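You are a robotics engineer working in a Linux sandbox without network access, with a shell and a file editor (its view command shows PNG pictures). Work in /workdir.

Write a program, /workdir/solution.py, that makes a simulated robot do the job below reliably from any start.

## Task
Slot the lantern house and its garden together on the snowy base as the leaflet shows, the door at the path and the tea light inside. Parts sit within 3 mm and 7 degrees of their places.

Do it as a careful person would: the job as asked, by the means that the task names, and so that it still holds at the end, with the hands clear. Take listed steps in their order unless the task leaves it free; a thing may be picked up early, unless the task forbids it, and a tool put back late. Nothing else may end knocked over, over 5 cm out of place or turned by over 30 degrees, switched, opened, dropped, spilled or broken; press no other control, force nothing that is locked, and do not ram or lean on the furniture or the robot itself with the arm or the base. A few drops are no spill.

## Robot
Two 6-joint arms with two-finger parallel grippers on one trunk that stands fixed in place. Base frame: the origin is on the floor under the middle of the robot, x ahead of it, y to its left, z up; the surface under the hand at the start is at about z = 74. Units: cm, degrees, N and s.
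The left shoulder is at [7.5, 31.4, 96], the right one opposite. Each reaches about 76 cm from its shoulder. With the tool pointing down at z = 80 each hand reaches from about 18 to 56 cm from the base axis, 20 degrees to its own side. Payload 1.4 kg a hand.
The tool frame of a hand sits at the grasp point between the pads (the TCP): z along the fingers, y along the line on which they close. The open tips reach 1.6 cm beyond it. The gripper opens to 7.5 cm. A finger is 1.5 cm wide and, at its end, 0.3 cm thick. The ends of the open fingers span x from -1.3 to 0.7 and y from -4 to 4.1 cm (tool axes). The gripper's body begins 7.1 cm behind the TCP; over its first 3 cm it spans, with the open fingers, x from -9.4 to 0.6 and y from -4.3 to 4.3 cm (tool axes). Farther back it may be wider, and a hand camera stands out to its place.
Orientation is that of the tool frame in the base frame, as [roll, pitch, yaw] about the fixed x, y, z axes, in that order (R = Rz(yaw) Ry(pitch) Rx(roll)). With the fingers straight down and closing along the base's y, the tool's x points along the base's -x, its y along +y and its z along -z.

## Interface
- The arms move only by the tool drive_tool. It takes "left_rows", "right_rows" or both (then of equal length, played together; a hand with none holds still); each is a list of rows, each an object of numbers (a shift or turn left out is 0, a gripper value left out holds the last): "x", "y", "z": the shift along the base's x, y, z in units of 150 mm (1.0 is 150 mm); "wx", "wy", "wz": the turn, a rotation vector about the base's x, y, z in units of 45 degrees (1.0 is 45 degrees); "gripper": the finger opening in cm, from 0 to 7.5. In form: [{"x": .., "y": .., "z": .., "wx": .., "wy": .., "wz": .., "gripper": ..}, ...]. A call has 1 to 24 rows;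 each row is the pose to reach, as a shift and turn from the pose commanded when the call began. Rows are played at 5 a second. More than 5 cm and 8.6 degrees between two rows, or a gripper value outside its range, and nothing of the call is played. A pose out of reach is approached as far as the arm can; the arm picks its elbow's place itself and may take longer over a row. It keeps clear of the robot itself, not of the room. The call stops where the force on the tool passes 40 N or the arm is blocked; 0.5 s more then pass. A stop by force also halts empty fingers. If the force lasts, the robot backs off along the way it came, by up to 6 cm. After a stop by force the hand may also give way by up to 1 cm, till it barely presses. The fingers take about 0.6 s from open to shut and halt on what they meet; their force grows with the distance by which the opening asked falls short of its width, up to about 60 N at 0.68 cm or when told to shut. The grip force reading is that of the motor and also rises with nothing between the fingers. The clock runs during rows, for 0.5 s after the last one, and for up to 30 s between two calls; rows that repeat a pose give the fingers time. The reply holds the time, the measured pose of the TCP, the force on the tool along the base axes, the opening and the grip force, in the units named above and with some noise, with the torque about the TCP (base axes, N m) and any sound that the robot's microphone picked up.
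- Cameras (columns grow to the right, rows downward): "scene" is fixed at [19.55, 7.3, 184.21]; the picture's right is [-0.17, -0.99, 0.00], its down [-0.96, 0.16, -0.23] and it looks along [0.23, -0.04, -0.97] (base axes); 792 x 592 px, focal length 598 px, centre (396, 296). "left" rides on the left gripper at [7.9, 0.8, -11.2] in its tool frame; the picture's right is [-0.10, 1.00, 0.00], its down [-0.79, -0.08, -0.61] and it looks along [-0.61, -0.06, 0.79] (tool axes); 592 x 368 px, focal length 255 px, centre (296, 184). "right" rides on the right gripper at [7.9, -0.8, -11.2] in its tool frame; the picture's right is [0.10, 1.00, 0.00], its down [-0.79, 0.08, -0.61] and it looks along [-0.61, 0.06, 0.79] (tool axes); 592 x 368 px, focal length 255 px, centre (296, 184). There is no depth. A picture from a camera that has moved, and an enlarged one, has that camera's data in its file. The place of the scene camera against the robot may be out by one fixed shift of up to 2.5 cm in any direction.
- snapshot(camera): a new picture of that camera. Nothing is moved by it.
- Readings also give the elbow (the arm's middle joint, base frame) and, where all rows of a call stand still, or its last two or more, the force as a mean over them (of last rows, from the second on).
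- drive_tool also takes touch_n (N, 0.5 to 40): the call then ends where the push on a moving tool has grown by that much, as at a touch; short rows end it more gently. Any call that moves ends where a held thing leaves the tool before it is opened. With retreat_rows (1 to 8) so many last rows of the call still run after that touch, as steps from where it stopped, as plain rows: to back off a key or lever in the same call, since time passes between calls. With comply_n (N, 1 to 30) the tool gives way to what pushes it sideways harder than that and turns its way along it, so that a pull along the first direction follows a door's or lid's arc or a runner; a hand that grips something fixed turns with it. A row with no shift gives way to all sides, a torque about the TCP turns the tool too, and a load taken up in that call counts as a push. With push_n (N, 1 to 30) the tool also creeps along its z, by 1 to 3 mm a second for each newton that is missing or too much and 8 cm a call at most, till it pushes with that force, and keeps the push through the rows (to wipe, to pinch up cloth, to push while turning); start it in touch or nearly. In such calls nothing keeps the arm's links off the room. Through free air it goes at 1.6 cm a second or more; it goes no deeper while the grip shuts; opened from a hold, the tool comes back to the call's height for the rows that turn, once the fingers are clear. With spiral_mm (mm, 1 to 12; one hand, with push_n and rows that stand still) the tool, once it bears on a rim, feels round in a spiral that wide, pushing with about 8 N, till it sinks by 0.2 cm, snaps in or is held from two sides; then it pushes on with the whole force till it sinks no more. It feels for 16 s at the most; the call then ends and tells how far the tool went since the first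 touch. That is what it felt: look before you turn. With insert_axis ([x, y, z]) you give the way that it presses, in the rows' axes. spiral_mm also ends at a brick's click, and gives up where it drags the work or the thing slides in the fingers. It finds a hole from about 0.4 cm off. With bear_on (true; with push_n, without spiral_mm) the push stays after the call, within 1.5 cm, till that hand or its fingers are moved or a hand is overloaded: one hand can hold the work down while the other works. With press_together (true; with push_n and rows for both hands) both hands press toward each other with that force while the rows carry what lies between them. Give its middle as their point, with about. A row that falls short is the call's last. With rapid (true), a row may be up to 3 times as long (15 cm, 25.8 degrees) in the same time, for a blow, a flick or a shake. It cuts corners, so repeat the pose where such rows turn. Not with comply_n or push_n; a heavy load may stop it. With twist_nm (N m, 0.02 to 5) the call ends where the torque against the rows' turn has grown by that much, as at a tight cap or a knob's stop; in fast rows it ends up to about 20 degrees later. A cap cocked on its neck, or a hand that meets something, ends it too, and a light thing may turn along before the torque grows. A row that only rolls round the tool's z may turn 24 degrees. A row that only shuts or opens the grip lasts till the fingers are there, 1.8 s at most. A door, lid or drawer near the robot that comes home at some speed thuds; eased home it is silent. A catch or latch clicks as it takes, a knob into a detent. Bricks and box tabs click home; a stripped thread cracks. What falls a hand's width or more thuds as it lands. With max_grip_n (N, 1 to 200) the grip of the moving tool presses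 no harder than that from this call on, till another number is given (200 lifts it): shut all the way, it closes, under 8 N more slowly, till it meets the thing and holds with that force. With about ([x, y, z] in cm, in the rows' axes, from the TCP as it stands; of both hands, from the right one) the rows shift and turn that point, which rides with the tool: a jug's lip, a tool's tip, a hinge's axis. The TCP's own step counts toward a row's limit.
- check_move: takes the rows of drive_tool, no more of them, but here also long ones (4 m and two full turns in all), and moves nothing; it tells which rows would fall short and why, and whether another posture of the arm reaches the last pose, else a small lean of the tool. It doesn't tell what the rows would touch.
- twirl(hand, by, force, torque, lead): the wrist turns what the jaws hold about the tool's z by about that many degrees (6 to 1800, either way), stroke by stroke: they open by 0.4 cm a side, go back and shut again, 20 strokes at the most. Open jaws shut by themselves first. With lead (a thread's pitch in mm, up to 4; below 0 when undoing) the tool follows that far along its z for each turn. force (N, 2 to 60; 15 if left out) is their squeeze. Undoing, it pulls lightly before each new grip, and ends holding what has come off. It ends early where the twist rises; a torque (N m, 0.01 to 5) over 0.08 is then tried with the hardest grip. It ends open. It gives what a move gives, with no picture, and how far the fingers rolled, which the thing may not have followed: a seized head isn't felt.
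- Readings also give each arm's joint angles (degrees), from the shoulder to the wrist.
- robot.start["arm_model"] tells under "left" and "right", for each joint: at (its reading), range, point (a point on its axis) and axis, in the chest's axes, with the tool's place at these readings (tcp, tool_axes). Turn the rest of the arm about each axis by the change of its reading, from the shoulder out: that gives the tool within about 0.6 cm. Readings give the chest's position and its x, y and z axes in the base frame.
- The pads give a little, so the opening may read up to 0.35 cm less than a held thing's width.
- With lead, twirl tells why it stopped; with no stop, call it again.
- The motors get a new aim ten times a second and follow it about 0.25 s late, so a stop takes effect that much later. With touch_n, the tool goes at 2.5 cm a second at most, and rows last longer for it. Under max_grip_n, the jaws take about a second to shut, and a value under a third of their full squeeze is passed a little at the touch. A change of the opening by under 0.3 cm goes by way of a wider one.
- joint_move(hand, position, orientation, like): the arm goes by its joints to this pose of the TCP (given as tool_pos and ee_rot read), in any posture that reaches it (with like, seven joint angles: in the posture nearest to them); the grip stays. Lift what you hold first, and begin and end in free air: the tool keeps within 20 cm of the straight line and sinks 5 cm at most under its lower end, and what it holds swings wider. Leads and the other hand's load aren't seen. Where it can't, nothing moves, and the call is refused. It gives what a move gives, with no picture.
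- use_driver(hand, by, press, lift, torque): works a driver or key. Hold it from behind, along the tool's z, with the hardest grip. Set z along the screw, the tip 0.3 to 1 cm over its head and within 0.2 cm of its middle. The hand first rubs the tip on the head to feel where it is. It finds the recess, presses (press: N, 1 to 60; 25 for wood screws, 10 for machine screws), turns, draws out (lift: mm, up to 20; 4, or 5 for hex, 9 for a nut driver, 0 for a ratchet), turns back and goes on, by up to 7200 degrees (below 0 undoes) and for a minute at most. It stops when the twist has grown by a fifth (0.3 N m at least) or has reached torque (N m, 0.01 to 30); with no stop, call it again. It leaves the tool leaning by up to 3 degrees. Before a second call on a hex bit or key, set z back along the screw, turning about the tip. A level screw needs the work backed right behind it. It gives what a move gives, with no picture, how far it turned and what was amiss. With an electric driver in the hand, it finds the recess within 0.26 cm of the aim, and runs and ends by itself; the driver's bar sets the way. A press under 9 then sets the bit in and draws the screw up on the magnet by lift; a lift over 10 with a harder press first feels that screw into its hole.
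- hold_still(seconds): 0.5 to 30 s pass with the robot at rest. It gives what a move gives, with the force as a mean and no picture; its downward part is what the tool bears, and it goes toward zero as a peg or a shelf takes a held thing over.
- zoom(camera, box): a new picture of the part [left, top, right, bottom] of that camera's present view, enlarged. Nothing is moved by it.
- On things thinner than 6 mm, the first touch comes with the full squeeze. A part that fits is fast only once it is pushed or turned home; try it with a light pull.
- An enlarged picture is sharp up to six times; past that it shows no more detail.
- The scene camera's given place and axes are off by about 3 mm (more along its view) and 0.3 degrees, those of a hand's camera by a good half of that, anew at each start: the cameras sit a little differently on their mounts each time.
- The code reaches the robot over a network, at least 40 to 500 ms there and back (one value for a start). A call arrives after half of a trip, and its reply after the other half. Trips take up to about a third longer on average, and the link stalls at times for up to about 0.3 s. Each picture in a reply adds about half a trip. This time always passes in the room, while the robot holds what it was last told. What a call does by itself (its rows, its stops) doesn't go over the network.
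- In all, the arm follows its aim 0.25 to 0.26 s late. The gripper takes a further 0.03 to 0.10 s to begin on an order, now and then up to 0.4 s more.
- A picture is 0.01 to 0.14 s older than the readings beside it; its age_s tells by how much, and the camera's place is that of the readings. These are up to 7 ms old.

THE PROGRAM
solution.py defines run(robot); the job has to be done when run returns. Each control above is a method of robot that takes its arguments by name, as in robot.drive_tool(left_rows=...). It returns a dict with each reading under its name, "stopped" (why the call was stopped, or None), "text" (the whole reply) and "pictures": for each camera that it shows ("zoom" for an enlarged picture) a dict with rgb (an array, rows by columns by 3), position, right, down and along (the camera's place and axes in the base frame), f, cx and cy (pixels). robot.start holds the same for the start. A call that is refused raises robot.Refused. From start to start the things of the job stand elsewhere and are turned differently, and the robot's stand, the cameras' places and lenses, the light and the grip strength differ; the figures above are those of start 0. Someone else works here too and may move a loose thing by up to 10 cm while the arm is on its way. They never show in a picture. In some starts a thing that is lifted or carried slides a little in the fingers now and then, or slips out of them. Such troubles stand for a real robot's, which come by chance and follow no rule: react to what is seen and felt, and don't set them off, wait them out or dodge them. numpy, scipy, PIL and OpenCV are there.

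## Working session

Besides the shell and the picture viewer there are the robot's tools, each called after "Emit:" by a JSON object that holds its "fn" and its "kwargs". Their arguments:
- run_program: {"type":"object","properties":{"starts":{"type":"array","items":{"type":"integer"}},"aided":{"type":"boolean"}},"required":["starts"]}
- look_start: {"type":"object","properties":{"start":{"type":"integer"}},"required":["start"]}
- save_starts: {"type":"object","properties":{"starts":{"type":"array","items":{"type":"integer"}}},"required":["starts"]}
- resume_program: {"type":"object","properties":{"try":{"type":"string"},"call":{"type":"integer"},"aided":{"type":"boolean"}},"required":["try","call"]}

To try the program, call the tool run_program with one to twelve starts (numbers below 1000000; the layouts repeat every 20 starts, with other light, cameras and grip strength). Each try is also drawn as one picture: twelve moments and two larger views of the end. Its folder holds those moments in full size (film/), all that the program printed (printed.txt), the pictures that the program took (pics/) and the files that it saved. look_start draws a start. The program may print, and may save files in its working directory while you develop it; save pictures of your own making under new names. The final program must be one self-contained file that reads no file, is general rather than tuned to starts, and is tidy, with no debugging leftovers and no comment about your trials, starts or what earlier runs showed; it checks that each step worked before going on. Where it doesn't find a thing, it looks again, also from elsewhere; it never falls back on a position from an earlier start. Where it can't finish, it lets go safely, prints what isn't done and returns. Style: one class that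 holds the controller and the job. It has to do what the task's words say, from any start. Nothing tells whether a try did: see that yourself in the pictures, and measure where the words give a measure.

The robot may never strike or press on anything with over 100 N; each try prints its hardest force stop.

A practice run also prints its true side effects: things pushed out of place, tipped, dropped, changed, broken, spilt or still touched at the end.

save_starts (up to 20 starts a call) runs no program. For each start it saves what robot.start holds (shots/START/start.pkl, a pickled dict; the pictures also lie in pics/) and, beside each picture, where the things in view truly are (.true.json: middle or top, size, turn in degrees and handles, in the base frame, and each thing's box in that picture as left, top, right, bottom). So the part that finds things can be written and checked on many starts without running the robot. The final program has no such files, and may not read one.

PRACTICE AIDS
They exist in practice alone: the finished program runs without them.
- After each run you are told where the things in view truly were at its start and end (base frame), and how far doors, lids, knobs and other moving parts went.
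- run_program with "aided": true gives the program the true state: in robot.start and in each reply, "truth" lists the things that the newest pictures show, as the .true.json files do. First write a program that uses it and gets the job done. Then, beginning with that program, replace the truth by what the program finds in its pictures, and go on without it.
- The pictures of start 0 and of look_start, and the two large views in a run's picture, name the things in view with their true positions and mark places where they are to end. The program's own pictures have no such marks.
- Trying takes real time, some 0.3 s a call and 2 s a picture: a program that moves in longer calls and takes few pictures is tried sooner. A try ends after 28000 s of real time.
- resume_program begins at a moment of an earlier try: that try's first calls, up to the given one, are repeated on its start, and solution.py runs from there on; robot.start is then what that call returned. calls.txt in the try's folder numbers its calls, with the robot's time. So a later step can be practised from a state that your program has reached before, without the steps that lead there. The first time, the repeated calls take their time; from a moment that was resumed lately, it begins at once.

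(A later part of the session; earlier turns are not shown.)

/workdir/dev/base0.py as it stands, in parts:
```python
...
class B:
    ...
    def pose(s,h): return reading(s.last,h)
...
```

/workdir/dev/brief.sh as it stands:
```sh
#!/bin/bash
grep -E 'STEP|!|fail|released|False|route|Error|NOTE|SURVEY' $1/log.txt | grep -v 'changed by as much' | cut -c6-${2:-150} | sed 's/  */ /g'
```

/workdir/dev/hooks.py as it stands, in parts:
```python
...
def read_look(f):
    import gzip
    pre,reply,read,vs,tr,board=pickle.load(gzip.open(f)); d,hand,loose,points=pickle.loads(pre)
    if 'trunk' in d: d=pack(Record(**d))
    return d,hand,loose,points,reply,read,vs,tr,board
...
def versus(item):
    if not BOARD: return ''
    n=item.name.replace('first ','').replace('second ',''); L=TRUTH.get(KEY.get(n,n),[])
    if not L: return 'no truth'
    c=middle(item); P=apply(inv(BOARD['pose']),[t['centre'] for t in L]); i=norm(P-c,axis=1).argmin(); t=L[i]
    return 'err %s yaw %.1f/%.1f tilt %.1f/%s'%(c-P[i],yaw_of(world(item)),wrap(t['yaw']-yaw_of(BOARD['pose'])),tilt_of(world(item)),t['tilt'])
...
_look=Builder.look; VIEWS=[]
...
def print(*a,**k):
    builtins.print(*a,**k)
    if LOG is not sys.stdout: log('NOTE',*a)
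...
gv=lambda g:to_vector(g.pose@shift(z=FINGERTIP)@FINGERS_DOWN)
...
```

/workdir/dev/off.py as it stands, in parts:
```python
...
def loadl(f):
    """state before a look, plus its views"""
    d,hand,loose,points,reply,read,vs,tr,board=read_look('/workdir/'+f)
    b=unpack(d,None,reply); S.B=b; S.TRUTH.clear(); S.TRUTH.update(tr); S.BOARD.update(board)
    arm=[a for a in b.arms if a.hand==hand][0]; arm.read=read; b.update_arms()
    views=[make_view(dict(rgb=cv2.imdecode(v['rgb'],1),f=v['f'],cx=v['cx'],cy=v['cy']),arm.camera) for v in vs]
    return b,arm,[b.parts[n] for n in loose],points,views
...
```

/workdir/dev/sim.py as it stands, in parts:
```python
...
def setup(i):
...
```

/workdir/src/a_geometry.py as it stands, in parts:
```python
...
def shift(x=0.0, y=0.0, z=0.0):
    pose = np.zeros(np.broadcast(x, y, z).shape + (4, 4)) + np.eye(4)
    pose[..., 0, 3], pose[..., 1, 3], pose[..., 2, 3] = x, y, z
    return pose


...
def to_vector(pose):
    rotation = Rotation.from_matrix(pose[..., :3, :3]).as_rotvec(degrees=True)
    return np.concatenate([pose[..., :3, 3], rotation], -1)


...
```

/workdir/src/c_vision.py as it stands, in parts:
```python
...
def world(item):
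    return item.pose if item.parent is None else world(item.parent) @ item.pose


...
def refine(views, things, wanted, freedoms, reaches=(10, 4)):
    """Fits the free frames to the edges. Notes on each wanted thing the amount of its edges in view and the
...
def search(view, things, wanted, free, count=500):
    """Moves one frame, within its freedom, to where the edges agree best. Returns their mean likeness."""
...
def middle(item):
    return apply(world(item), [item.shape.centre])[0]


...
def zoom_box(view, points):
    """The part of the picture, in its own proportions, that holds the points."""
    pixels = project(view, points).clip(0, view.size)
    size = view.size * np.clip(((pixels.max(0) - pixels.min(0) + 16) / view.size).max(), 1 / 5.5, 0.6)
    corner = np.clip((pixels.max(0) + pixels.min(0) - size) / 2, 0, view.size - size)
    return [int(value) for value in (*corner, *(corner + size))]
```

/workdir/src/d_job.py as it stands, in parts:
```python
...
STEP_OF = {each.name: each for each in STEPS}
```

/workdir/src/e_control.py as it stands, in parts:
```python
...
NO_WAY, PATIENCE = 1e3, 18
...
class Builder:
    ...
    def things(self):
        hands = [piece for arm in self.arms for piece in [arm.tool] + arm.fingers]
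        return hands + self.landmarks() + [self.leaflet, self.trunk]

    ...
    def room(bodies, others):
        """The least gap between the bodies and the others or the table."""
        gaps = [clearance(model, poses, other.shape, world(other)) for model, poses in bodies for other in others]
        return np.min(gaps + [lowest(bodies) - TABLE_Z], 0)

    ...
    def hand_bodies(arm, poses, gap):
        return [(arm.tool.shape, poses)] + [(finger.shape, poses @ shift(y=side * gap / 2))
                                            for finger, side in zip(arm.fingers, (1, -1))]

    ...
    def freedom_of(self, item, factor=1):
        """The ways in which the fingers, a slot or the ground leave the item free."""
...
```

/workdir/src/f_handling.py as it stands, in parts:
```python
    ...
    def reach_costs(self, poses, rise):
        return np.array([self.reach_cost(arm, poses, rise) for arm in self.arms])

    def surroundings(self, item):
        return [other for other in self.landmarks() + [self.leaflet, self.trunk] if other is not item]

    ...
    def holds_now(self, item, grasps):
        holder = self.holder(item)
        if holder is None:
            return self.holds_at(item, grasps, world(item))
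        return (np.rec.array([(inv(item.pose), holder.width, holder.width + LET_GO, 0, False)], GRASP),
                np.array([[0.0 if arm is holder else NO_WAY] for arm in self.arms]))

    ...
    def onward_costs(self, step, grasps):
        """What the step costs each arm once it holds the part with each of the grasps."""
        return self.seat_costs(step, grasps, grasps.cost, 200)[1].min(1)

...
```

View /tmp/m.png

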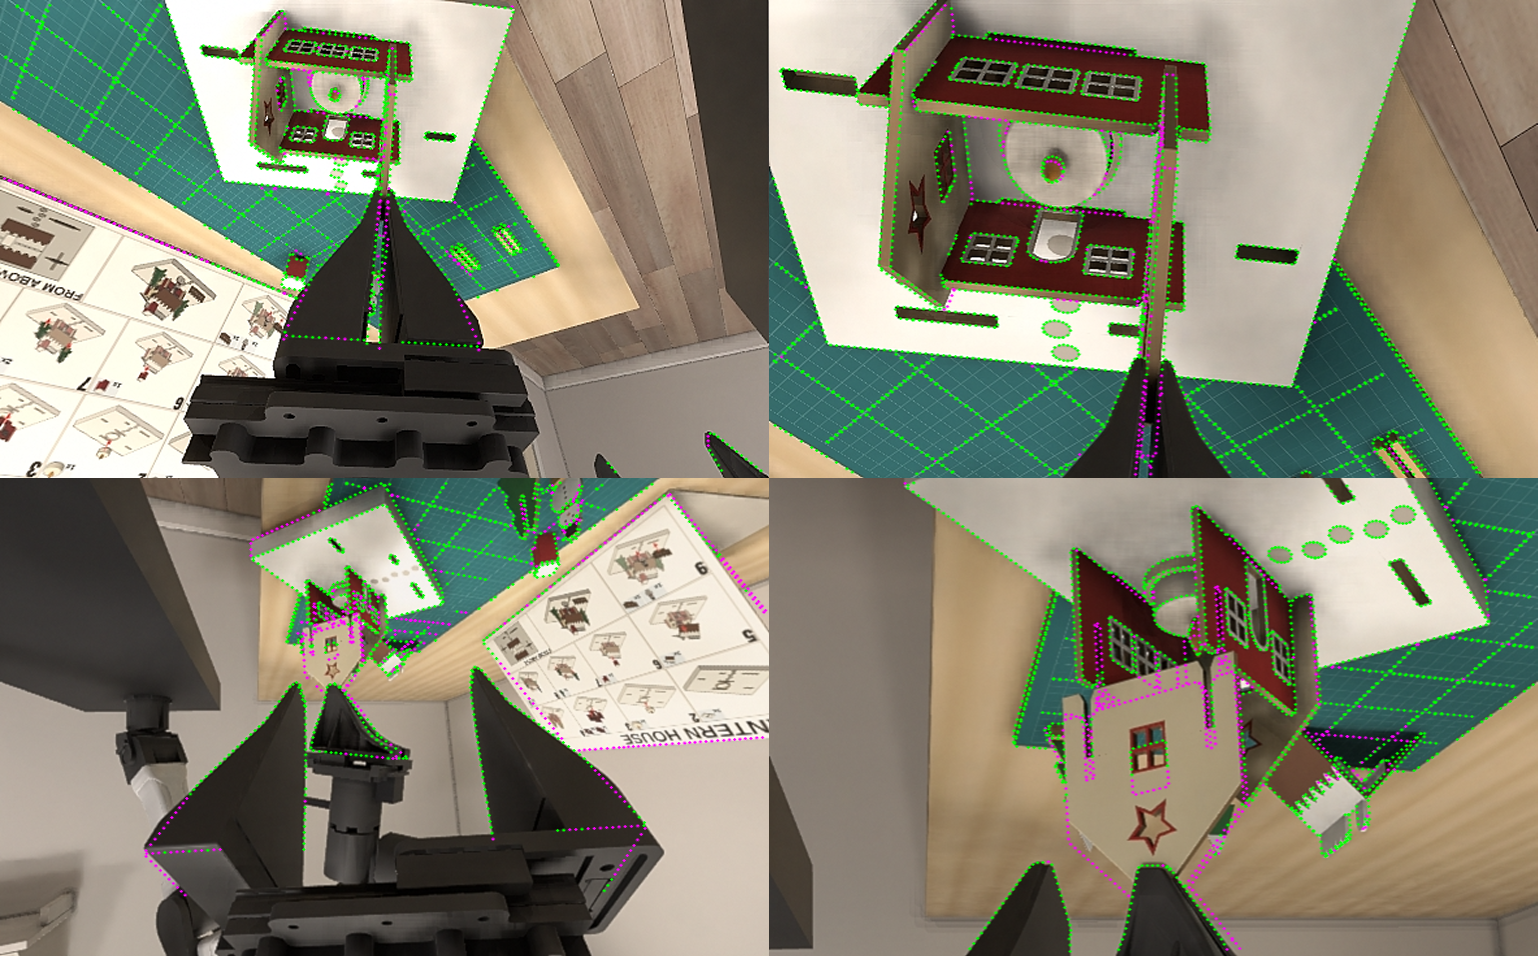

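```bash
cd /workdir; export OMP_NUM_THREADS=1; cat > /tmp/t1.py <<'E'
import sys; sys.path.insert(0,'/workdir')
from dev.off import *
b,arm,loose,points,views=loadl('runs/023_start61/l295.pk')
it=iter(views); b.picture=lambda a:next(it); b.close_up=lambda *a:next(it)
lh=b.look_harder; b.look_harder=lambda *a:None
S._look(b,arm,loose,points); item=loose[0]
views[0].enlarged=np.array(zoom_box(views[0],points))
start=item.pose.copy(); print(item.share,item.amount,versus(item))
for dz in (-0.6,-0.8,-0.9,-1.0):
    item.pose=start@shift(z=dz); refine(views,b.things(),[item],[b.freedom_of(item,2)]); print(dz,item.share,item.amount,versus(item))
for factor in (3,7,7,7,7,10,10,10):
    item.pose=start; m=search(views[-1],b.things(),[item],b.freedom_of(item,factor),1000); v=versus(item); refine(views,b.things(),[item],[b.freedom_of(item,2)]); print(factor,'%.3f'%m,v[:24],item.share,item.amount,versus(item))
E
python /tmp/t1.py 2>&1 | tail -20
```

```text
0.20782422332262543 158.39904881286571 err [-0.03  0.03  0.86] yaw 45.4/45.8 tilt 1.3/0
-0.6 0.4920514641486291 161.77967613317963 err [-0.05  0.   -0.  ] yaw 45.4/45.8 tilt 0.7/0
-0.8 0.4867989879252213 161.73214557399564 err [-0.05  0.   -0.  ] yaw 45.4/45.8 tilt 0.7/0
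-0.9 0.4859301407754207 161.75189453801102 err [-0.05  0.   -0.  ] yaw 45.4/45.8 tilt 0.7/0
-1.0 0.48523220357120717 161.75458588645716 err [-0.05  0.   -0.  ] yaw 45.4/45.8 tilt 0.7/0
3 0.211 err [0.   0.07 0.07] yaw 0.4918358457288684 161.99589124805988 err [-0.05  0.01  0.01] yaw 45.5/45.8 tilt 0.5/0
7 0.230 err [-0.03  0.12  0.02]  0.5046072278911535 162.98746227605133 err [-0.06  0.06  0.03] yaw 44.9/45.8 tilt 0.4/0
7 0.228 err [-0.07  0.07  0.05]  0.4898386271173486 162.36840213724668 err [-0.06  0.06  0.04] yaw 45.8/45.8 tilt 0.4/0
7 0.234 err [-0.02  0.12  0.06]  0.48854345733703625 162.86003864567107 err [-0.06  0.06  0.04] yaw 45.6/45.8 tilt 0.4/0
7 0.225 err [-0.05  0.04  0.02]  0.4964575073798346 162.22066557318865 err [-0.05  0.01 -0.  ] yaw 44.6/45.8 tilt 0.5/0
10 0.234 err [-0.06  0.12  0.07]  0.4897454004097943 162.88543904701453 err [-0.06  0.1   0.07] yaw 45.8/45.8 tilt 1.0/0
10 0.222 err [-0.04  0.05  0.07]  0.49117329230850637 162.25725080111707 err [-0.06  0.02  0.01] yaw 45.2/45.8 tilt 0.3/0
10 0.216 err [-0.04  0.03  0.04]  0.4912753220209136 161.9970877736658 err [-0.05  0.   -0.  ] yaw 44.9/45.8 tilt 0.6/0
```

```bash
cd /workdir; bash dev/brief.sh runs/023_start63 170 | sed -n 8,70p
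```

```text
c126 released door wall [ 0.03 0. -0.03 -0.01 -0.02 -0.02] 0.86/348 SITS
c126 STEP window wall base left 1.0 [ 0. 0. 4.6 0. -0. 0. ] w 0.3
c176 released window wall [ 0.03 0. 0.02 0.19 -0.04 0.51] 0.81/376 SITS
c176 STEP first gable base left 0.7 [ 0. 0. 7. 0. -10. 0.] w 0.3
c193 ! stopped in row 7 (left hand): the held thing left the tool
c193 NOTE the first gable slipped out of the fingers; looking round
c193 SURVEY 2
c205 released first gable [ 22.45 -3.4 -1.17 76.52 -69.95 -63.42] 0.88/311 not seated
c210 STEP first gable HANDOVER left 8.9 [ 2.55 0.38 2.75 -77.94 -12.17 45.45] w 6.3 [ 4.57 -1.86 18.64 45.05 30.54 -19.15] [ 0. 0. 7. 0. -30. 0.]
c224 ! left hand out of reach, approached as far as the arm can: row 3 (row 3: the arm would meet the robot's body; short by 0.4 cm and 0.0 degrees)
c229 NOTE the fingers missed the first gable; looking round
c229 SURVEY 2
c237 route first gable 1000.0 1s
c237 NOTE no hand can bring the first gable to its place; looking round
c237 SURVEY 2
c243 STEP first gable HANDOVER left 15.8 [ -1.1 0.22 5.95 -89.26 67.44 39.28] w 6.8 [-2.32 3.23 18.54 47.56 15.02 5.47] [ 0. 0. 7. 0. -20. 0.]
c262 ! stopped in row 1 (left hand): the held thing left the tool
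c264 NOTE the fingers missed the first gable; looking round
c264 SURVEY 2
c272 STEP first gable HANDOVER left 8.4 [ 2.55 0.38 2.75 -77.94 -12.17 45.45] w 6.3 [-0.17 1.12 13.69 38.81 32.55 -5.78] [ 0. 0. 7. 0. -30. 0.]
c293 NOTE the fingers missed the first gable; looking round
c293 SURVEY 2
c305 released first gable [16.09 8.26 -2.4 79.47 37.62 49.83] 0.93/53 not seated
c308 STEP first gable HANDOVER right 8.8 [ 0.8 0.22 5.25 -39.65 71.12 90.12] w 6.8 [ -2.19 -12.35 12.28 31.48 -37.59 -134.55] [ 0. 0. 7. 0. -10
c317 NOTE the first gable is not where it was; looking round
c317 SURVEY 2
c325 released first gable [-20.09 -8.54 -2.11 89.65 4.42 4.57] 0.85/312 not seated
c328 route first gable 9.6 6s
c328 STEP first gable HANDOVER right 9.6 [ 2.55 0.22 2.75 -83.89 1.96 32.62] w 6.3 [ -3.34 -9.36 14.79 66.61 -23.26 -131.67] [ 0. 0. 7. 0. -40
c350 ! stopped in row 1 (right hand): the held thing left the tool
c352 NOTE the fingers missed the first gable; looking round
c352 SURVEY 2
c382 released fence [ 5.2 10.65 4.08 -8.97 77.89 -7.65] 0.80/67 not seated
c382 STEP first gable HANDOVER left 9.6 [ -2.55 0.22 2.75 -2.4 102.48 109.92] w 6.3 [ -0.8 -4.35 16.51 24.79 -63.88 -44.83] [ 0. 0. 7. 61.56 -
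c401 ! stopped in row 1 (left hand): the held thing left the tool
c403 NOTE the fingers missed the first gable; looking round
c403 SURVEY 2
c405 ! stops so far: 1, the hardest at 40 N | stopped in row 1 (left hand): the force on the tool passed its limit at 40 N (the readings are from after the s
c405 NOTE the left arm was stopped on its way; looking round
c405 SURVEY 2
c406 ! stops so far: 1, the hardest at 40 N
c407 ! stops so far: 1, the hardest at 40 N
c409 ! stops so far: 1, the hardest at 40 N
c410 ! stops so far: 1, the hardest at 40 N
c411 route first gable 9.5 7s
c411 STEP first gable HANDOVER left 9.5 [ -2.55 0.38 2.75 14.11 90.38 103.67] w 6.3 [ -2.49 -8.65 15.87 11.88 -46.04 -32.37] [ 0. 0. 7. 46.59 -
c412 ! stops so far: 1, the hardest at 40 N
c413 ! stops so far: 1, the hardest at 40 N
c414 ! stops so far: 1, the hardest at 40 N
c415 ! stops so far: 1, the hardest at 40 N
c416 ! stops so far: 1, the hardest at 40 N
c419 ! stops so far: 1, the hardest at 40 N
c420 ! stops so far: 1, the hardest at 40 N
c423 ! stops so far: 1, the hardest at 40 N
c426 ! stops so far: 1, the hardest at 40 N
c429 ! stops so far: 1, the hardest at 40 N
c433 ! stops so far: 1, the hardest at 40 N
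c434 ! stops so far: 1, the hardest at 40 N
c435 ! stops so far: 1, the hardest at 40 N
c435 NOTE the fingers missed the first gable; looking round
c435 NOTE Stopping: there was no headway
c436 ! stops so far: 1, the hardest at 40 N
c437 ! stops so far: 1, the hardest at 40 N
```

```bash
cd /workdir; bash dev/brief.sh runs/023_start64 170 | grep -v SITS | head -48
```

```text
c10 SURVEY 4
c17 released chimney [ 8.64 10.83 -3.93 -0.35 1.84 -41.36] 0.83/99 not seated
c20 released tea light [16.61 6.04 -2.34 0.27 -0.72 -5.54] 0.81/91 not seated
c24 released roof [-37.61 -0.28 -7.34 -2.75 -7.09 138.37] 0.74/293 not seated
c31 STEP base left [-4.33 1.7 2.2 -0. -0. 95.16] [ -8. 0. 2.2 0. 0. 120. ]
c60 route tea light 1000.0 28s
c60 NOTE no hand can bring the tea light to its place; looking round
c60 SURVEY 2
c67 route tea light 22.6 26s
c67 STEP tea light HANDOVER left 22.6 [ 0.08 -0.28 1.03 -30.65 -39.95 -70.5 ] w 3.6 [-10.97 0.22 19.06 8.55 -31.44 -15.96] [ -0.1 0.37 1.13 64.83 -49.
c109 look right False [-0.03 0.02 -0.01 -0.06 -0.05 -0.03] board 0.00/0
c109 NOTE the right camera did not find its bearings; looking round
c109 SURVEY 2
c117 route tea light 1000.0 22s
c117 NOTE no hand can bring the tea light to its place; looking round
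c117 SURVEY 2
c123 route tea light 1000.0 19s
c123 NOTE no hand can bring the tea light to its place; looking round
c123 SURVEY 2
c131 route tea light 1000.0 13s
c131 NOTE no hand can bring the tea light to its place; looking round
c131 SURVEY 2
c139 STEP tea light base left 3.0 [ 0.08 -0.29 1.04 -30.65 -39.95 -70.5 ] w 3.6
c265 STEP door wall base left 1.5 [ 0. 0. 4.6 31.26 -0. 177.27] w 0.3
c313 STEP window wall base left 0.7 [ 0. 0. 4.6 15.69 -0. 179.32] w 0.3
c361 STEP first gable base right 1.5 [ 0. 0. 7. 0. -30. 0.] w 0.3
c409 STEP second gable base right 1.0 [ 0. 0. 7. 0. -20. 0.] w 0.3
c457 STEP roof base right 1.3 [ -0.3 0. 5.4 0. -0. 180. ] w 0.3
c477 NOTE the right hand has no free way; looking round
c477 SURVEY 2
c484 STEP roof base right 0.9 [ -0.34 0. 5.29 0.54 0. 180. ] w 0.3
c506 STEP chimney roof left 1.1 [ 0. 0. 2.3 0. -20. 0. ] w 2.6
c528 NOTE the left hand has no free way; looking round
c528 SURVEY 2
c528 NOTE the left hand has no free way; looking round
c528 SURVEY 2
c528 NOTE the left hand has no free way; looking round
c528 SURVEY 2
c528 NOTE the left hand has no free way; looking round
c528 SURVEY 2
c528 NOTE the left hand has no free way; looking round
c528 SURVEY 2
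c528 NOTE the left hand has no free way; looking round
c528 SURVEY 2
c528 NOTE the left hand has no free way; looking round
c528 SURVEY 2
c528 NOTE the left hand has no free way; looking round
c528 SURVEY 2
```

```bash
cd /workdir; bash dev/brief.sh runs/023_start69 170 | grep -v SITS | head -48
```

```text
c10 SURVEY 4
c14 released roof [-21.17 -3.28 -6.4 0.35 -0.09 12.46] 0.94/240 not seated
c16 released chimney [-32.81 -10.89 -3.93 -0.49 0.73 53.21] 0.97/105 not seated
c18 released tea light [ 5.5 26.99 -2.17 -0.26 0.23 -3.36] 0.84/96 not seated
c27 STEP chimney board left 2.7 [ 0. 0. 2.3 0. -30. 0. ] w 2.6 [12. 21. 0. 0. 0. 0.]
c79 STEP base left [ 8.6 1.42 2.2 -0. -0. 87.81] [ -8. -2. 2.2 -0. -0. 105. ]
c107 STEP base left [ -8.89 -1.06 2.2 0. -0. 105.68] [ -8. 0. 2.2 -0. 0. 135. ]
c133 STEP tea light base left 3.9 [ 0.25 -0.07 0.99 -5.24 -39.77 -14.38] w 3.6
c187 STEP door wall base left 0.8 [ 0. 0. 4.6 0. -10. 0. ] w 0.3
c232 STEP window wall base left 0.8 [ 0. 0. 4.6 0. -10. 0. ] w 0.3
c280 STEP first gable base right 1.2 [ 0. 0. 7. 0. -20. 0.] w 0.3
c333 STEP second gable base right 1.1 [ 0. 0. 7. 0. -20. 0.] w 0.3
c375 STEP roof base right 4.8 [ -1.6 0. 5.6 -23.51 -23.51 -87.75] w 5.1
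c433 STEP chimney roof left 3.1 [ 0. 0. 2.3 0. -30. 0. ] w 2.6
c458 NOTE the fingers missed the chimney; looking round
c458 SURVEY 2
c467 STEP chimney roof left 3.2 [ 0. 0. 2.3 0. -30. 0. ] w 2.6
c482 look left False [-0.47 -0.05 -0.28 0.05 -0.82 -0.05] board 0.34/434
c482 NOTE the left camera did not find its bearings; looking round
c482 SURVEY 2
c489 route chimney 1000.0 13s
c489 NOTE no hand can bring the chimney to its place; looking round
c489 SURVEY 2
c495 route chimney 1000.0 9s
c495 NOTE no hand can bring the chimney to its place; looking round
c495 SURVEY 2
c501 route chimney 1000.0 12s
c501 NOTE no hand can bring the chimney to its place; looking round
c501 SURVEY 2
c507 route chimney 1000.0 16s
c507 NOTE no hand can bring the chimney to its place; looking round
c507 SURVEY 2
c513 route chimney 1000.0 11s
c513 NOTE no hand can bring the chimney to its place; looking round
c513 SURVEY 2
c519 route chimney 1000.0 8s
c519 NOTE no hand can bring the chimney to its place; looking round
c519 SURVEY 2
c525 route chimney 1000.0 5s
c525 NOTE no hand can bring the chimney to its place; looking round
c525 SURVEY 2
c533 NOTE Stopping: there was no headway
c534 NOTE Not in place: chimney, first tabbed half, second tabbed half, first pointed half, second pointed half, snowman, fence
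```

```bash
cd /workdir; f() { awk "/$2/,/$3/" runs/$1/log.txt | cut -c6-170 | sed 's/  */ /g' | grep -v 'changed by as much'; }; f 023_start64 "c31 STEP" "c67 STEP" | head -50; cat dev/sim.py | head -50
```

```text
c31 STEP base left [-4.33 1.7 2.2 -0. -0. 95.16] [ -8. 0. 2.2 0. 0. 120. ]
c37 look left True [ 0.06 0.18 0.18 -0.17 0.38 0.36] board 0.97/386
c37 base 0.95/482 [ 0.11 -0.04 -0. 0. 0. -0.07] err [-0.01 0.04 0.05] yaw 95.1/95.2 tilt 0.0/0
c41 look left True [ 0.01 0.1 -0.01 0.1 0.21 0.04] board 0.96/279
c41 base 0.80/687 [-0. -0.01 -0. -0. 0. 0.01] err [0. 0.03 0.05] yaw 95.1/95.2 tilt 0.0/0
c41 hover [-0.08 0.08 -0.06 0.03 0.17 0.09]
c44 look left True [ 0.01 0.02 0.05 -0.07 0.03 -0.05] board 0.96/290
c44 base 0.82/694 [ 0.01 -0. -0. 0. 0. -0.01] err [0. 0.04 0.05] yaw 95.1/95.2 tilt 0.0/0
c44 hover [ 0.03 0.08 -0.06 0.05 0.15 0.02]
c47 look left True [-0.01 0.07 -0.03 0.04 -0.01 0. ] board 0.97/352
c47 base 0.82/674 [-0. -0.01 -0. -0. 0. 0.01] err [0.01 0.04 0.05] yaw 95.1/95.2 tilt 0.0/0
c48 feel left 0.12 F [-0.8, 1.5, 0.8]
c51 look left True [ 0.01 -0.01 -0.03 -0.02 0. 0.01] board 0.96/350
c51 base 0.84/701 [ 0. 0. -0. -0. 0. -0.01] err [0.01 0.04 0.05] yaw 95.1/95.2 tilt 0.0/0
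c52 closed gap 4.26
c60 look left True [ 0.11 0.05 0.07 -0.3 0.08 0.19] board 0.95/694
c60 base 0.93/486 [ 0.05 0.01 0. -0. 0. -0.1 ] err [ 0.03 -0.01 0.05] yaw 119.5/119.2 tilt 0.0/0
c60 route tea light 1000.0 28s
c60 NOTE no hand can bring the tea light to its place; looking round
c60 SURVEY 2
c64 look left True [-0.18 0.04 -0.05 -0.03 -0.26 -0.04] board 0.87/204
c64 base 0.89/139 [-0.01 0.01 0. -0. 0. 0.01] err [ 0.02 -0.02 0.05] yaw 119.5/119.2 tilt 0.0/0
c67 look right True [-0.1 -0.02 -0.01 -0.01 -0.12 0.03] board 0.83/286
c67 base 0.89/115 [-0.05 0.09 0. -0. -0. 0.06] err [-0.03 -0.11 0.05] yaw 119.5/119.2 tilt 0.0/0
c67 roof 0.77/46 [ 0.05 -0.11 -0.02 -0.29 0.11 -0.08] err [-0.16 0.1 -0.02] yaw -126.2/-125.8 tilt 6.3/6
c67 route tea light 22.6 26s
c67 STEP tea light HANDOVER left 22.6 [ 0.08 -0.28 1.03 -30.65 -39.95 -70.5 ] w 3.6 [-10.97 0.22 19.06 8.55 -31.44 -15.96] [ -0.1 0.37 1.13 64.83 -49.
from dev.off import *
import json,glob
def truths(i):
    out={}
    for f in glob.glob('/workdir/shots/%d/pics/*.true.json'%i):
        d=json.load(open(f)); d=d if isinstance(d,list) else d.get('things',d)
        for t in d: out[(t['name'],tuple(np.round(t['centre'],0)))]=t
    return list(out.values())
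class R:
    Refused=Exception
def setup(i):
    r=R(); r.start=pickle.load(open('/workdir/shots/%d/start.pkl'%i,'rb')); tr=truths(i); b=Builder(r)
    A=[];Bp=[]
    for t in tr:
        for k,n in (('door wall','door wall'),('window wall','window wall'),('snowman','snowman'),('picket fence','fence')):
            if t['name']==k: A.append(RACKS[n][:2]); Bp.append(t['centre'][:2]); yaw=t['yaw']+90
    g=[t for t in tr if t['name']=='gable wall']
    if len(g)==2: A.append((-9,-19.1)); Bp.append(np.mean([t['centre'][:2] for t in g],0)); yaw=g[0]['yaw']
    bd=[t for t in tr if 'board' in t['name']]
    if A: T=turn('z',yaw); P=shift(*(np.mean(Bp,0)-apply(T,[np.r_[np.mean(A,0),0]])[0,:2]),74.9)@T
    else: P=planar(*bd[0]['centre'][:2],74.9,bd[0]['yaw']+90); yaw=bd[0]['yaw']+90
    st=inv(P); b.errors[:3]=st[0,3],st[1,3],yaw_of(st); b.update_arms(); b.boardpose=P
    for n,k in (('base','snowy base'),('tea light','battery tea light'),('roof','folded roof'),('chimney','chimney')):
        L=[t for t in tr if t['name']==k]; it=b.parts[n]
        if not L: continue
        t=L[0]; c=apply(st,[t['centre']])[0]; rest=it.rests[0]
        if n=='chimney' and t['tilt']>45: rest=it.rests[1]
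        it.pose=lying(it,c[:2],t['yaw']-yaw,rest); it.known=it.seen=True
        if 3<t['tilt']<45:
            k=(abs(c[:2])-BOARD_HALF).argmax(); out=np.zeros(3); out[k]=np.sign(c[k]); m=middle(it)
            it.pose=shift(*c)@from_vector(np.r_[0,0,0,np.cross([0,0,1],out)*t['tilt']])@shift(*-m)@it.pose
    L=[t for t in tr if 'leaflet' in t['name']]
    if L: b.leaflet.pose=st@planar(*L[0]['centre'][:2],74,L[0]['yaw']+90)@shift(-9.6)
    else: b.leaflet.pose=shift(22,0,TABLE_Z)
    for a in b.arms: a.command=a.read=forward(a.hand,b.own_side(a,PARK)); a.parked=True
    b.update_arms(); return b
```

```bash
cd /workdir; cat src/a_geometry.py
```

```text
"""Builds the lantern house on its snowy base, step by step as the leaflet shows.

Every part has a solid model. The models are fitted to the edges in the pictures, which gives the
places of the parts and the true place of each hand; each grasp and insertion is aimed by that.
Units: cm and degrees. Poses are 4 x 4 matrices.
"""
from collections import Counter
from itertools import product
from types import SimpleNamespace as Record

import cv2
import numpy as np
from scipy import ndimage
from scipy.linalg import block_diag
from scipy.optimize import least_squares
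from scipy.spatial import ConvexHull, KDTree
from scipy.spatial.transform import Rotation

# ---------------------------------------------------------------------------------------- poses

norm = np.linalg.norm
AROUND, NO_POINTS = np.r_[np.eye(3), -np.eye(3)], np.zeros((0, 3))


def inv(pose):
    back = np.swapaxes(pose, -1, -2).copy()
    back[..., :3, 3] = -np.einsum('...ij,...j->...i', back[..., :3, :3], pose[..., :3, 3])
    back[..., 3, :3] = 0
    return back


def shift(x=0.0, y=0.0, z=0.0):
    pose = np.zeros(np.broadcast(x, y, z).shape + (4, 4)) + np.eye(4)
    pose[..., 0, 3], pose[..., 1, 3], pose[..., 2, 3] = x, y, z
    return pose


def turn(axis, degrees):
    i, j = {'x': (1, 2), 'y': (2, 0), 'z': (0, 1)}[axis]
    cos, sin = np.cos(np.radians(degrees)), np.sin(np.radians(degrees))
    pose = np.zeros(np.shape(degrees) + (4, 4)) + np.eye(4)
    pose[..., i, i], pose[..., i, j], pose[..., j, i], pose[..., j, j] = cos, -sin, sin, cos
    return pose


def planar(x, y, z, yaw):
    return shift(x, y, z) @ turn('z', yaw)


def raised(pose, height):
    return shift(z=height) @ pose


def from_vector(vector):
    """The pose of a shift and a rotation vector."""
    vector = np.asarray(vector, float)
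    pose = shift(vector[..., 0], vector[..., 1], vector[..., 2])
    pose[..., :3, :3] = Rotation.from_rotvec(vector[..., 3:], degrees=True).as_matrix()
    return pose


def to_vector(pose):
    rotation = Rotation.from_matrix(pose[..., :3, :3]).as_rotvec(degrees=True)
    return np.concatenate([pose[..., :3, 3], rotation], -1)


def tidy(pose):
    return from_vector(to_vector(pose))


def apply(pose, points):
    return np.asarray(points, float) @ np.swapaxes(pose[..., :3, :3], -1, -2) + pose[..., None, :3, 3]


def yaw_of(pose):
    return np.degrees(np.arctan2(pose[..., 1, 0], pose[..., 0, 0]))


def tilt_of(pose):
    return np.degrees(np.arccos(np.clip(pose[..., 2, 2], -1, 1)))


def wrap(degrees):
    return (degrees + 180) % 360 - 180


def apart(a, b):
    """Distance and angle between two poses."""
    vector = to_vector(inv(a) @ b)
    return norm(vector[..., :3], axis=-1), norm(vector[..., 3:], axis=-1)


def between(start, goal, shares):
    """Poses at these shares of the straight way."""
    vector = to_vector(inv(start) @ goal)
    return start @ from_vector(np.outer(shares, vector))


def row_shares(start, goal, step, degrees):
    distance, angle = apart(start, goal)
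    count = int(max(1, np.ceil(distance / step), np.ceil(angle / degrees)))
    return np.arange(1, count + 1) / count


# ------------------------------------------------------------------------------------- the arms

SIDE = {'left': 1, 'right': -1}
SHOULDER_X, SHOULDER_Y, SHOULDER_Z, SHOULDER_OUT = 6.0, 30.0, 96.0, 2.0
UPPER_ARM, FOREARM, WRIST, STRAIGHT_ELBOW = 26.4, 25.225, 7.4, 13.78
ARM_REACH = 45.0
WRIST_TO_TCP = shift(4.4, 0, 16.63)
FINGERTIP = 1.6
FINGERS_DOWN = turn('y', 180)
JOINT_LOW = np.array([-100, -40, 27, -60, 25, -118])
JOINT_HIGH = np.array([100, 110, 160, 88, 155, 118])


def forward(hand, joints):
    """Tool pose for joint angles (any leading shape)."""
    side = SIDE[hand]
    swing, shoulder, elbow, pitch, lean, roll = np.moveaxis(np.asarray(joints, float), -1, 0)
    return (shift(SHOULDER_X, side * SHOULDER_Y, SHOULDER_Z) @ turn('z', -side * swing) @ shift(SHOULDER_OUT)
            @ turn('y', shoulder) @ shift(z=UPPER_ARM) @ turn('y', elbow - STRAIGHT_ELBOW) @ shift(z=FOREARM)
            @ turn('y', pitch + STRAIGHT_ELBOW - 180) @ shift(z=-WRIST) @ turn('x', side * (lean - 90))
            @ turn('z', side * roll) @ FINGERS_DOWN @ WRIST_TO_TCP)


def inverse(hand, pose, least_elbow=STRAIGHT_ELBOW):
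    """Joint angles for tool poses; the hand falls short where the elbow would have to open further."""
    side = SIDE[hand]
    wrist = pose @ inv(WRIST_TO_TCP) @ FINGERS_DOWN
    x, y, z = np.moveaxis(wrist[..., :3, 3] - [SHOULDER_X, side * SHOULDER_Y, SHOULDER_Z], -1, 0)
    swing = np.degrees(np.arctan2(y, x))
    local = turn('z', -swing) @ wrist
    out = np.arctan2(-local[..., 0, 2], local[..., 2, 2])
    lean = np.degrees(np.arcsin(np.clip(-local[..., 1, 2], -1, 1)))
    roll = np.degrees(np.arctan2(local[..., 1, 0], local[..., 1, 1]))
    reach, rise = np.hypot(x, y) - SHOULDER_OUT - WRIST * np.sin(out), z + WRIST * np.cos(out)
    cos = (reach ** 2 + rise ** 2 - UPPER_ARM ** 2 - FOREARM ** 2) / (2 * UPPER_ARM * FOREARM)
    bend = np.maximum(np.arccos(np.clip(cos, -1, 1)), np.radians(least_elbow - STRAIGHT_ELBOW))
    shoulder = 90 - np.degrees(np.arctan2(rise, reach)
                               + np.arctan2(FOREARM * np.sin(bend), UPPER_ARM + FOREARM * np.cos(bend)))
    elbow = STRAIGHT_ELBOW + np.degrees(bend)
    return np.stack([-side * swing, shoulder, elbow, 180 - np.degrees(out) - shoulder - elbow,
                     90 + side * lean, side * roll], -1)


def rows_through(hand, joints):
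    """Tool poses on from the first of these joint angles through the others, near enough together to be rows."""
    rows = []
    for start, goal in zip(joints, joints[1:]):
        fine = forward(hand, np.linspace(start, goal, 21))
        distance, angle = apart(fine[:-1], fine[1:])
        count = int(np.ceil(max(20 * distance.max() / 3.0, 20 * angle.max() / 7.5, abs(goal - start)[:3].max() / 4, 0.1)))
        rows.append(np.linspace(start, goal, count + 1)[1:])
    return forward(hand, np.vstack(rows))


def joint_margin(joints):
    return np.minimum(joints - JOINT_LOW, JOINT_HIGH - joints).min(-1)


def hand_pose(x, y, z, heading=0.0, tilt=0.0):
    """A tool pose whose camera looks along the heading, with the fingers tilted that way."""
    return planar(x, y, z, heading) @ turn('y', -tilt) @ FINGERS_DOWN
```

```bash
cd /workdir; export OMP_NUM_THREADS=1; cat > /tmp/t2.py <<'E'
import sys; sys.path.insert(0,'/workdir')
from dev.off import *
b,arm,loose,points,views=loadl('runs/023_start64/l064.pk')
print('trunk',to_vector(b.trunk.pose),'leaflet',to_vector(b.leaflet.pose),b.leaflet.share,b.leaflet.amount)
for n in ('base','tea light','roof','chimney'): print(n,to_vector(world(b.parts[n])),versus(b.parts[n]))
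item=b.parts['tea light']; st=STEP_OF['tea light']
for gs in (item.grasps,item.all_grasps):
    picks=world(item)@gs.pose; rc=b.reach_costs(picks,3); print('reach',(rc<NO_WAY).sum(1))
    h=b.holds_now(item,gs); print('holds',(h[1]<NO_WAY).sum(1),h[1].min(1))
    on=b.onward_costs(st,gs); print('onward',(on<NO_WAY).sum(1),on.min(1))
    for k in np.flatnonzero(rc[0]<NO_WAY)[:60:4]:
        print(S.gv(gs[k]),rc[:,k],h[1][:,k],on[:,k],[(o.name,round(float(b.room(b.hand_bodies(arm,picks[k:k+1],gs.opening[k]),[o])[0]),1)) for o in b.surroundings(item) if b.room(b.hand_bodies(arm,picks[k:k+1],gs.opening[k]),[o])[0]<1])
E
python /tmp/t2.py 2>&1 | tail -50; grep -n "def clearance" -B2 -A22 src/b_models.py; grep -n "def leaflet_shape" -A8 src/b_models.py; grep -n "def trunk_shape" -A8 src/b_models.py;  grep -n "def hand_shape" -A18 src/b_models.py
```

```text
trunk [-46.89  -8.56 -74.9    0.     0.     1.85] leaflet [ 1.55 -5.64 -0.9  -0.    0.    4.47] 0.08399162692889572 84.67197525548967
base [ -7.92  -0.01   2.2   -0.    -0.   119.47] err [ 0.03 -0.01  0.05] yaw 119.5/119.2 tilt 0.0/0
tea light [ 10.48   4.76  -0.14   0.21  -0.74 -15.47] err [ 0.31 -0.03 -0.12] yaw -15.5/-74.8 tilt 0.8/0
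roof [  -3.23  -35.92   -0.38   -3.69    6.46 -126.02] err [-0.05  0.09 -0.02] yaw -126.1/-125.8 tilt 6.0/6
chimney [ 10.63  10.79  -0.12  -0.42   1.86 -41.32] err [ 0.07 -0.01 -0.12] yaw -41.3/-41.8 tilt 1.9/0
reach [60 17]
holds [0 0] [1000.63 1001.71]
onward [216 144] [1.46 1.54]
[  0.14   0.     0.85   0.   -20.     0.  ] [   0.63 1000.  ] [1000.63 2000.  ] [3.32 1.54] [('chimney', 0.3), ('board', 0.5), ('leaflet', -0.1)]
[  0.35   0.     1.09   0.   -60.     0.  ] [   2.72 1000.  ] [1002.72 2000.  ] [1002.58 1002.43] [('door wall', -2.3), ('window wall', -2.3), ('first gable', -2.3), ('second gable', -2.3), ('first tabbed half', -2.3), ('second tabbed half', -2.3), ('first pointed half', -2.3), ('second pointed half', -2.3), ('snowman', -2.3), ('fence', -2.3), ('base', -2.3), ('roof', -2.3), ('chimney', -2.3), ('board', -2.3), ('leaflet', -2.3), ('trunk', -2.3)]
[  0.28   0.08   1.03   6.15 -46.73  14.15] [   1.51 1000.  ] [1001.51 2000.  ] [3.13 2.79] [('base', -0.9), ('chimney', 0.7), ('board', 0.4), ('leaflet', -0.2)]
[  0.22   0.13   0.99  10.47 -39.07  28.76] [   1.19 1000.  ] [1001.19 2000.  ] [3.52 2.46] [('base', 0.1), ('chimney', 0.6), ('board', 0.5), ('leaflet', -0.2)]
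[  0.1    0.1    0.85   7.85 -18.96  44.53] [   0.95 1000.  ] [1000.95 2000.  ] [3.32 1.54] [('chimney', 0.3), ('board', 0.5), ('leaflet', -0.2)]
[  0.24   0.24   1.09  23.51 -56.77  40.73] [2.78 2.34] [1002.78 1002.34] [1002.58 1002.43] [('door wall', -2.3), ('window wall', -2.3), ('first gable', -2.3), ('second gable', -2.3), ('first tabbed half', -2.3), ('second tabbed half', -2.3), ('first pointed half', -2.3), ('second pointed half', -2.3), ('snowman', -2.3), ('fence', -2.3), ('base', -2.3), ('roof', -2.3), ('chimney', -2.3), ('board', -2.3), ('leaflet', -2.3), ('trunk', -2.3)]
[  0.15   0.25   1.03  24.56 -42.53  56.47] [1.82 1.71] [1001.82 1001.71] [3.13 2.79] [('base', -0.9), ('board', 0.4), ('leaflet', -0.2)]
[  0.02  -0.07   0.78  -9.16   7.03 104.7 ] [   1.81 1000.  ] [1001.81 2000.  ] [   1.61 1000.45] [('snowman', 0.9), ('board', 0.5), ('leaflet', -0.2)]
[   0.11    0.2     0.96   36.45   21.05 -115.62] [   2.37 1000.  ] [1002.37 2000.  ] [   3.06 1001.36] [('base', -0.3), ('board', 0.5), ('leaflet', -0.1)]
[  0.07  -0.25   0.99 -26.11 -34.03 -71.75] [   1.54 1000.  ] [1001.54 2000.  ] [3.52 2.46] [('board', 0.4), ('leaflet', -0.7)]
[  0.1   -0.17   0.92 -15.69 -27.18 -58.57] [   0.89 1000.  ] [1000.89 2000.  ] [2.48 2.  ] [('snowman', -0.3), ('board', 0.4), ('leaflet', -0.4)]
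[  0.1   -0.1    0.85  -7.85 -18.96 -44.53] [   0.82 1000.  ] [1000.82 2000.  ] [3.32 1.54] [('board', 0.5), ('leaflet', -0.2)]
[  0.24  -0.24   1.09 -23.51 -56.77 -40.73] [   2.5 1000. ] [1002.5 2000. ] [1002.58 1002.43] [('door wall', -2.2), ('window wall', -2.2), ('first gable', -2.2), ('second gable', -2.2), ('first tabbed half', -2.2), ('second tabbed half', -2.2), ('first pointed half', -2.2), ('second pointed half', -2.2), ('snowman', -2.2), ('fence', -2.2), ('base', -2.2), ('roof', -2.2), ('chimney', -2.2), ('board', -2.2), ('leaflet', -2.2), ('trunk', -2.2)]
[  0.22  -0.13   0.99 -10.47 -39.07 -28.76] [   1.14 1000.  ] [1001.14 2000.  ] [3.52 2.46] [('first tabbed half', -1.5), ('chimney', -0.1), ('board', 0.4), ('leaflet', -0.2)]
[  0.19  -0.05   0.92  -3.93 -29.83 -14.65] [   0.74 1000.  ] [1000.74 2000.  ] [2.48 2.  ] [('chimney', -0.2), ('board', 0.5), ('leaflet', -0.2)]
reach [62 17]
holds [0 0] [1000.63 1001.71]
onward [216 144] [1.46 1.54]
[  0.14   0.     0.85   0.   -20.     0.  ] [   0.63 1000.  ] [1000.63 2000.  ] [3.32 1.54] [('chimney', 0.3), ('board', 0.5), ('leaflet', -0.1)]
[  0.35   0.     1.09   0.   -60.     0.  ] [   2.72 1000.  ] [1002.72 2000.  ] [1002.58 1002.43] [('door wall', -2.3), ('window wall', -2.3), ('first gable', -2.3), ('second gable', -2.3), ('first tabbed half', -2.3), ('second tabbed half', -2.3), ('first pointed half', -2.3), ('second pointed half', -2.3), ('snowman', -2.3), ('fence', -2.3), ('base', -2.3), ('roof', -2.3), ('chimney', -2.3), ('board', -2.3), ('leaflet', -2.3), ('trunk', -2.3)]
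[  0.28   0.08   1.03   6.15 -46.73  14.15] [   1.51 1000.  ] [1001.51 2000.  ] [3.13 2.79] [('base', -0.9), ('chimney', 0.7), ('board', 0.4), ('leaflet', -0.2)]
[  0.22   0.13   0.99  10.47 -39.07  28.76] [   1.19 1000.  ] [1001.19 2000.  ] [3.52 2.46] [('base', 0.1), ('chimney', 0.6), ('board', 0.5), ('leaflet', -0.2)]
[  0.1    0.1    0.85   7.85 -18.96  44.53] [   0.95 1000.  ] [1000.95 2000.  ] [3.32 1.54] [('chimney', 0.3), ('board', 0.5), ('leaflet', -0.2)]
[  0.24   0.24   1.09  23.51 -56.77  40.73] [2.78 2.34] [1002.78 1002.34] [1002.58 1002.43] [('door wall', -2.3), ('window wall', -2.3), ('first gable', -2.3), ('second gable', -2.3), ('first tabbed half', -2.3), ('second tabbed half', -2.3), ('first pointed half', -2.3), ('second pointed half', -2.3), ('snowman', -2.3), ('fence', -2.3), ('base', -2.3), ('roof', -2.3), ('chimney', -2.3), ('board', -2.3), ('leaflet', -2.3), ('trunk', -2.3)]
[  0.15   0.25   1.03  24.56 -42.53  56.47] [1.82 1.71] [1001.82 1001.71] [3.13 2.79] [('base', -0.9), ('board', 0.4), ('leaflet', -0.2)]
[  0.02  -0.07   0.78  -9.16   7.03 104.7 ] [   1.81 1000.  ] [1001.81 2000.  ] [   1.61 1000.45] [('snowman', 0.9), ('board', 0.5), ('leaflet', -0.2)]
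[   0.11    0.2     0.96   36.45   21.05 -115.62] [   2.37 1000.  ] [1002.37 2000.  ] [   3.06 1001.36] [('base', -0.3), ('board', 0.5), ('leaflet', -0.1)]
[  0.07  -0.25   0.99 -26.11 -34.03 -71.75] [   1.54 1000.  ] [1001.54 2000.  ] [3.52 2.46] [('board', 0.4), ('leaflet', -0.7)]
[  0.1   -0.17   0.92 -15.69 -27.18 -58.57] [   0.89 1000.  ] [1000.89 2000.  ] [2.48 2.  ] [('snowman', -0.3), ('board', 0.4), ('leaflet', -0.4)]
[  0.1   -0.1    0.85  -7.85 -18.96 -44.53] [   0.82 1000.  ] [1000.82 2000.  ] [3.32 1.54] [('board', 0.5), ('leaflet', -0.2)]
[  0.24  -0.24   1.09 -23.51 -56.77 -40.73] [   2.5 1000. ] [1002.5 2000. ] [1002.58 1002.43] [('door wall', -2.2), ('window wall', -2.2), ('first gable', -2.2), ('second gable', -2.2), ('first tabbed half', -2.2), ('second tabbed half', -2.2), ('first pointed half', -2.2), ('second pointed half', -2.2), ('snowman', -2.2), ('fence', -2.2), ('base', -2.2), ('roof', -2.2), ('chimney', -2.2), ('board', -2.2), ('leaflet', -2.2), ('trunk', -2.2)]
[  0.22  -0.13   0.99 -10.47 -39.07 -28.76] [   1.14 1000.  ] [1001.14 2000.  ] [3.52 2.46] [('first tabbed half', -1.5), ('chimney', -0.1), ('board', 0.4), ('leaflet', -0.2)]
[  0.19  -0.05   0.92  -3.93 -29.83 -14.65] [   0.74 1000.  ] [1000.74 2000.  ] [2.48 2.  ] [('chimney', -0.2), ('board', 0.5), ('leaflet', -0.2)]
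248-
249-
250:def clearance(model, poses, other, other_pose):
251-    """The gap between a shape at each of the poses and another shape, up to 3 cm."""
252-    relative, gap = inv(other_pose) @ poses, np.full(len(poses), 3.0)
253-    corners = apply(relative, model.corners)
254-    near = np.flatnonzero(np.maximum(other.low - corners.max(1), corners.min(1) - other.high).max(1) < 3)
255-    for some in np.array_split(near, len(near) // 50 + 1) if len(near) else ():
256-        gap[some] = np.minimum(distance_to(other, apply(relative[some], model.skin)),
257-                               distance_to(model, apply(inv(relative[some]), other.skin)))
258-    return np.minimum(gap, 3.0)
204:def leaflet_shape():
205-    """Its origin lies in the middle of its foot; it leans toward +x."""
206-    return shape([prism([(0, 0.2), (18.9, 26.5), (19.2, 26.3), (0.3, 0)], 1, -21, 21, WHITE)], 3.0)
207-
208-
209-def finger_shape(side):
210-    """In the tool's axes, with the pad's tip at y = 0."""
211-    levels = [(1.6, -0.58, 0, 0.24), (1.45, -0.73, 0.02, 0.31), (-1.05, -3.17, 0.13, 0.76), (-4.0, -5.38, 0.23, 2.0),
212-              (-6.3, -9.0, 0.3, 2.4)]
226:def trunk_shape():
227-    """The robot's cross-beam and shoulders."""
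228-    return shape([prism(rectangle(-5, 16.5, -46, 46), 2, 70, 87, BLACK)]
229-                 + [prism(ellipse(SHOULDER_X, s * SHOULDER_Y, 8, 8, 8), 2, 88, 104, BLACK) for s in (1, -1)], 4.0)
230-
231-
232-def inside(points, area, margin=0.0):
233-    return ((points[..., :2] > area[0] + margin) & (points[..., :2] < area[1] - margin)).all(-1)
234-
217:def hand_shape():
218-    """The gripper's body, the wrist, and the camera on its bracket, in the tool's axes."""
219-    return shape([prism(rectangle(-9.5, 0.7, -4.4, 4.4), 2, -10.1, -6.6, BLACK),
220-                  prism(ellipse(-4.4, 0, 3.2, 3.2, 8), 2, -16, -10.1, BLACK),
221-                  prism(ellipse(-4.4, 0, 4.6, 4.6, 8), 2, -24, -16, BLACK),
222-                  prism(rectangle(-1.5, 9, -1.5, 1.5), 2, -15.5, -12.8, BLACK),
223-                  prism(rectangle(6.2, 11.2, -2.5, 2.5), 2, -14, -10, BLACK)], 1.5)
224-
225-
226-def trunk_shape():
227-    """The robot's cross-beam and shoulders."""
228-    return shape([prism(rectangle(-5, 16.5, -46, 46), 2, 70, 87, BLACK)]
229-                 + [prism(ellipse(SHOULDER_X, s * SHOULDER_Y, 8, 8, 8), 2, 88, 104, BLACK) for s in (1, -1)], 4.0)
230-
231-
232-def inside(points, area, margin=0.0):
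233-    return ((points[..., :2] > area[0] + margin) & (points[..., :2] < area[1] - margin)).all(-1)
234-
235-
```

```bash
cd /workdir; export OMP_NUM_THREADS=1; cat > /tmp/t3.py <<'E'
import sys; sys.path.insert(0,'/workdir')
from dev.sim import *
for i in range(20):
    b=setup(i); print(i,'leaflet',to_vector(b.leaflet.pose)[[0,1,5]],'trunk',to_vector(b.trunk.pose)[[0,1,5]],*['%s %s'%(n[:4],np.round(middle(b.parts[n])[:2])) for n in ('tea light','chimney','roof')])
E
python /tmp/t3.py 2>&1 | tail -22; for s in 60 61 62 63 64 65 66 67 68 69 70 71; do f=$(ls runs/023_start$s/l*.pk | sort | sed -n 8p); python - <<E
import sys; sys.path.insert(0,'/workdir')
from dev.off import *
d=read_look('/workdir/$f')[0]; print($s,to_vector(d['leaflet'][0])[[0,1,5]],'%.2f/%d'%d['leaflet'][1:])
E
done; sed -n 1,60p src/b_models.py | grep -n "TABLE\|SAFE\|BOARD" 
```

```text
0 leaflet [22.  0.  0.] trunk [-49.5 -12.    0. ] tea  [16. 25.] chim [ 18. -26.] roof [-12. -35.]
1 leaflet [22.  0.  0.] trunk [-44.98  -3.47   1.  ] tea  [16. 27.] chim [11.  9.] roof [  7. -28.]
2 leaflet [22.  0.  0.] trunk [-40.26  -1.82  -1.  ] tea  [10. 21.] chim [-19.  -2.] roof [  9. -31.]
3 leaflet [21.41 -7.5   0.  ] trunk [-34.61  -6.71  -2.  ] tea  [16. 17.] chim [  8. -22.] roof [ -2. -35.]
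4 leaflet [22.  0.  0.] trunk [-47.66  -8.37   1.  ] tea  [10.  5.] chim [11. 11.] roof [ -3. -36.]
5 leaflet [22.  0.  0.] trunk [-49.5  -7.    0. ] tea  [16. 17.] chim [  9. -15.] roof [ 10. -25.]
6 leaflet [22.  0.  0.] trunk [-42.22  -7.69  -1.  ] tea  [14. 29.] chim [18.  4.] roof [  4. -13.]
7 leaflet [22.  0.  0.] trunk [-39.5 -12.    0. ] tea  [12. 23.] chim [  4. -39.] roof [ -8. -36.]
8 leaflet [22.  0.  0.] trunk [-44.5 -17.    0. ] tea  [16. 27.] chim [12. 11.] roof [ -6. -36.]
9 leaflet [22.  0.  0.] trunk [-53.98  -4.96  -4.  ] tea  [13. 28.] chim [-8. 12.] roof [  9. -20.]
10 leaflet [20.83  3.38 -7.  ] trunk [-39.09 -11.48  -1.  ] tea  [14.  3.] chim [ 20. -25.] roof [  2. -36.]
11 leaflet [22.  0.  0.] trunk [-41.45 -11.53  -2.  ] tea  [14. 20.] chim [ 12. -27.] roof [  2. -35.]
12 leaflet [23.67 -4.27  1.  ] trunk [-38.37  -7.96   5.  ] tea  [13. 15.] chim [-11. -35.] roof [  9. -22.]
13 leaflet [22.  0.  0.] trunk [-49.5  -2.    0. ] tea  [14. 25.] chim [-13. -10.] roof [ -6. -34.]
14 leaflet [22.  0.  0.] trunk [-44.5  -2.    0. ] tea  [16. 25.] chim [ -6. -34.] roof [ 16. -28.]
15 leaflet [22.  0.  0.] trunk [-39.5  -7.    0. ] tea  [12.  8.] chim [11.  2.] roof [  3. -20.]
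16 leaflet [22.  0.  0.] trunk [-44.5  -7.    0. ] tea  [13. 20.] chim [14. -2.] roof [ 12. -31.]
17 leaflet [22.  0.  0.] trunk [-53.52 -10.55  -2.  ] tea  [11. 10.] chim [17. -6.] roof [  9. -30.]
18 leaflet [22.  0.  0.] trunk [-49.5  -2.    0. ] tea  [11. 24.] chim [-13.  -7.] roof [  1. -35.]
19 leaflet [24.21 -5.3  12.  ] trunk [-34.5  -7.    0. ] tea  [ 9. 19.] chim [ 1. 12.] roof [ 10. -28.]
60 [23.3  -3.18 -6.08] 0.84/20
61 [23.26 -2.43 11.62] 1.00/19
62 [20.    7.3  -7.16] 0.76/28
63 [21.71 -0.98  0.04] 1.00/19
64 [ 1.55 -5.64  4.47] 0.08/84
65 [24.27  3.02 -4.53] 0.76/35
66 [25.1  -2.12 10.2 ] 0.79/22
67 [22.73 -6.05  1.28] 0.94/25
68 [24.09  1.14  3.73] 0.82/37
69 [23.73 -3.12 10.2 ] 0.70/22
70 [21.16  3.79 -6.34] 0.75/18
71 [22.1   1.93 -4.74] 0.83/17
5:BOARD_OVER_FLOOR, TABLE_Z, BOARD_HALF, BASE_HEIGHT, PLY = 74.9, -0.9, (14.95, 30.95), 2.2, 0.3
6:TABLE, SAFE_GROUND = np.array([(-21, -55), (45, 48)]), np.array([(-15, -46), (15, 31)])
```

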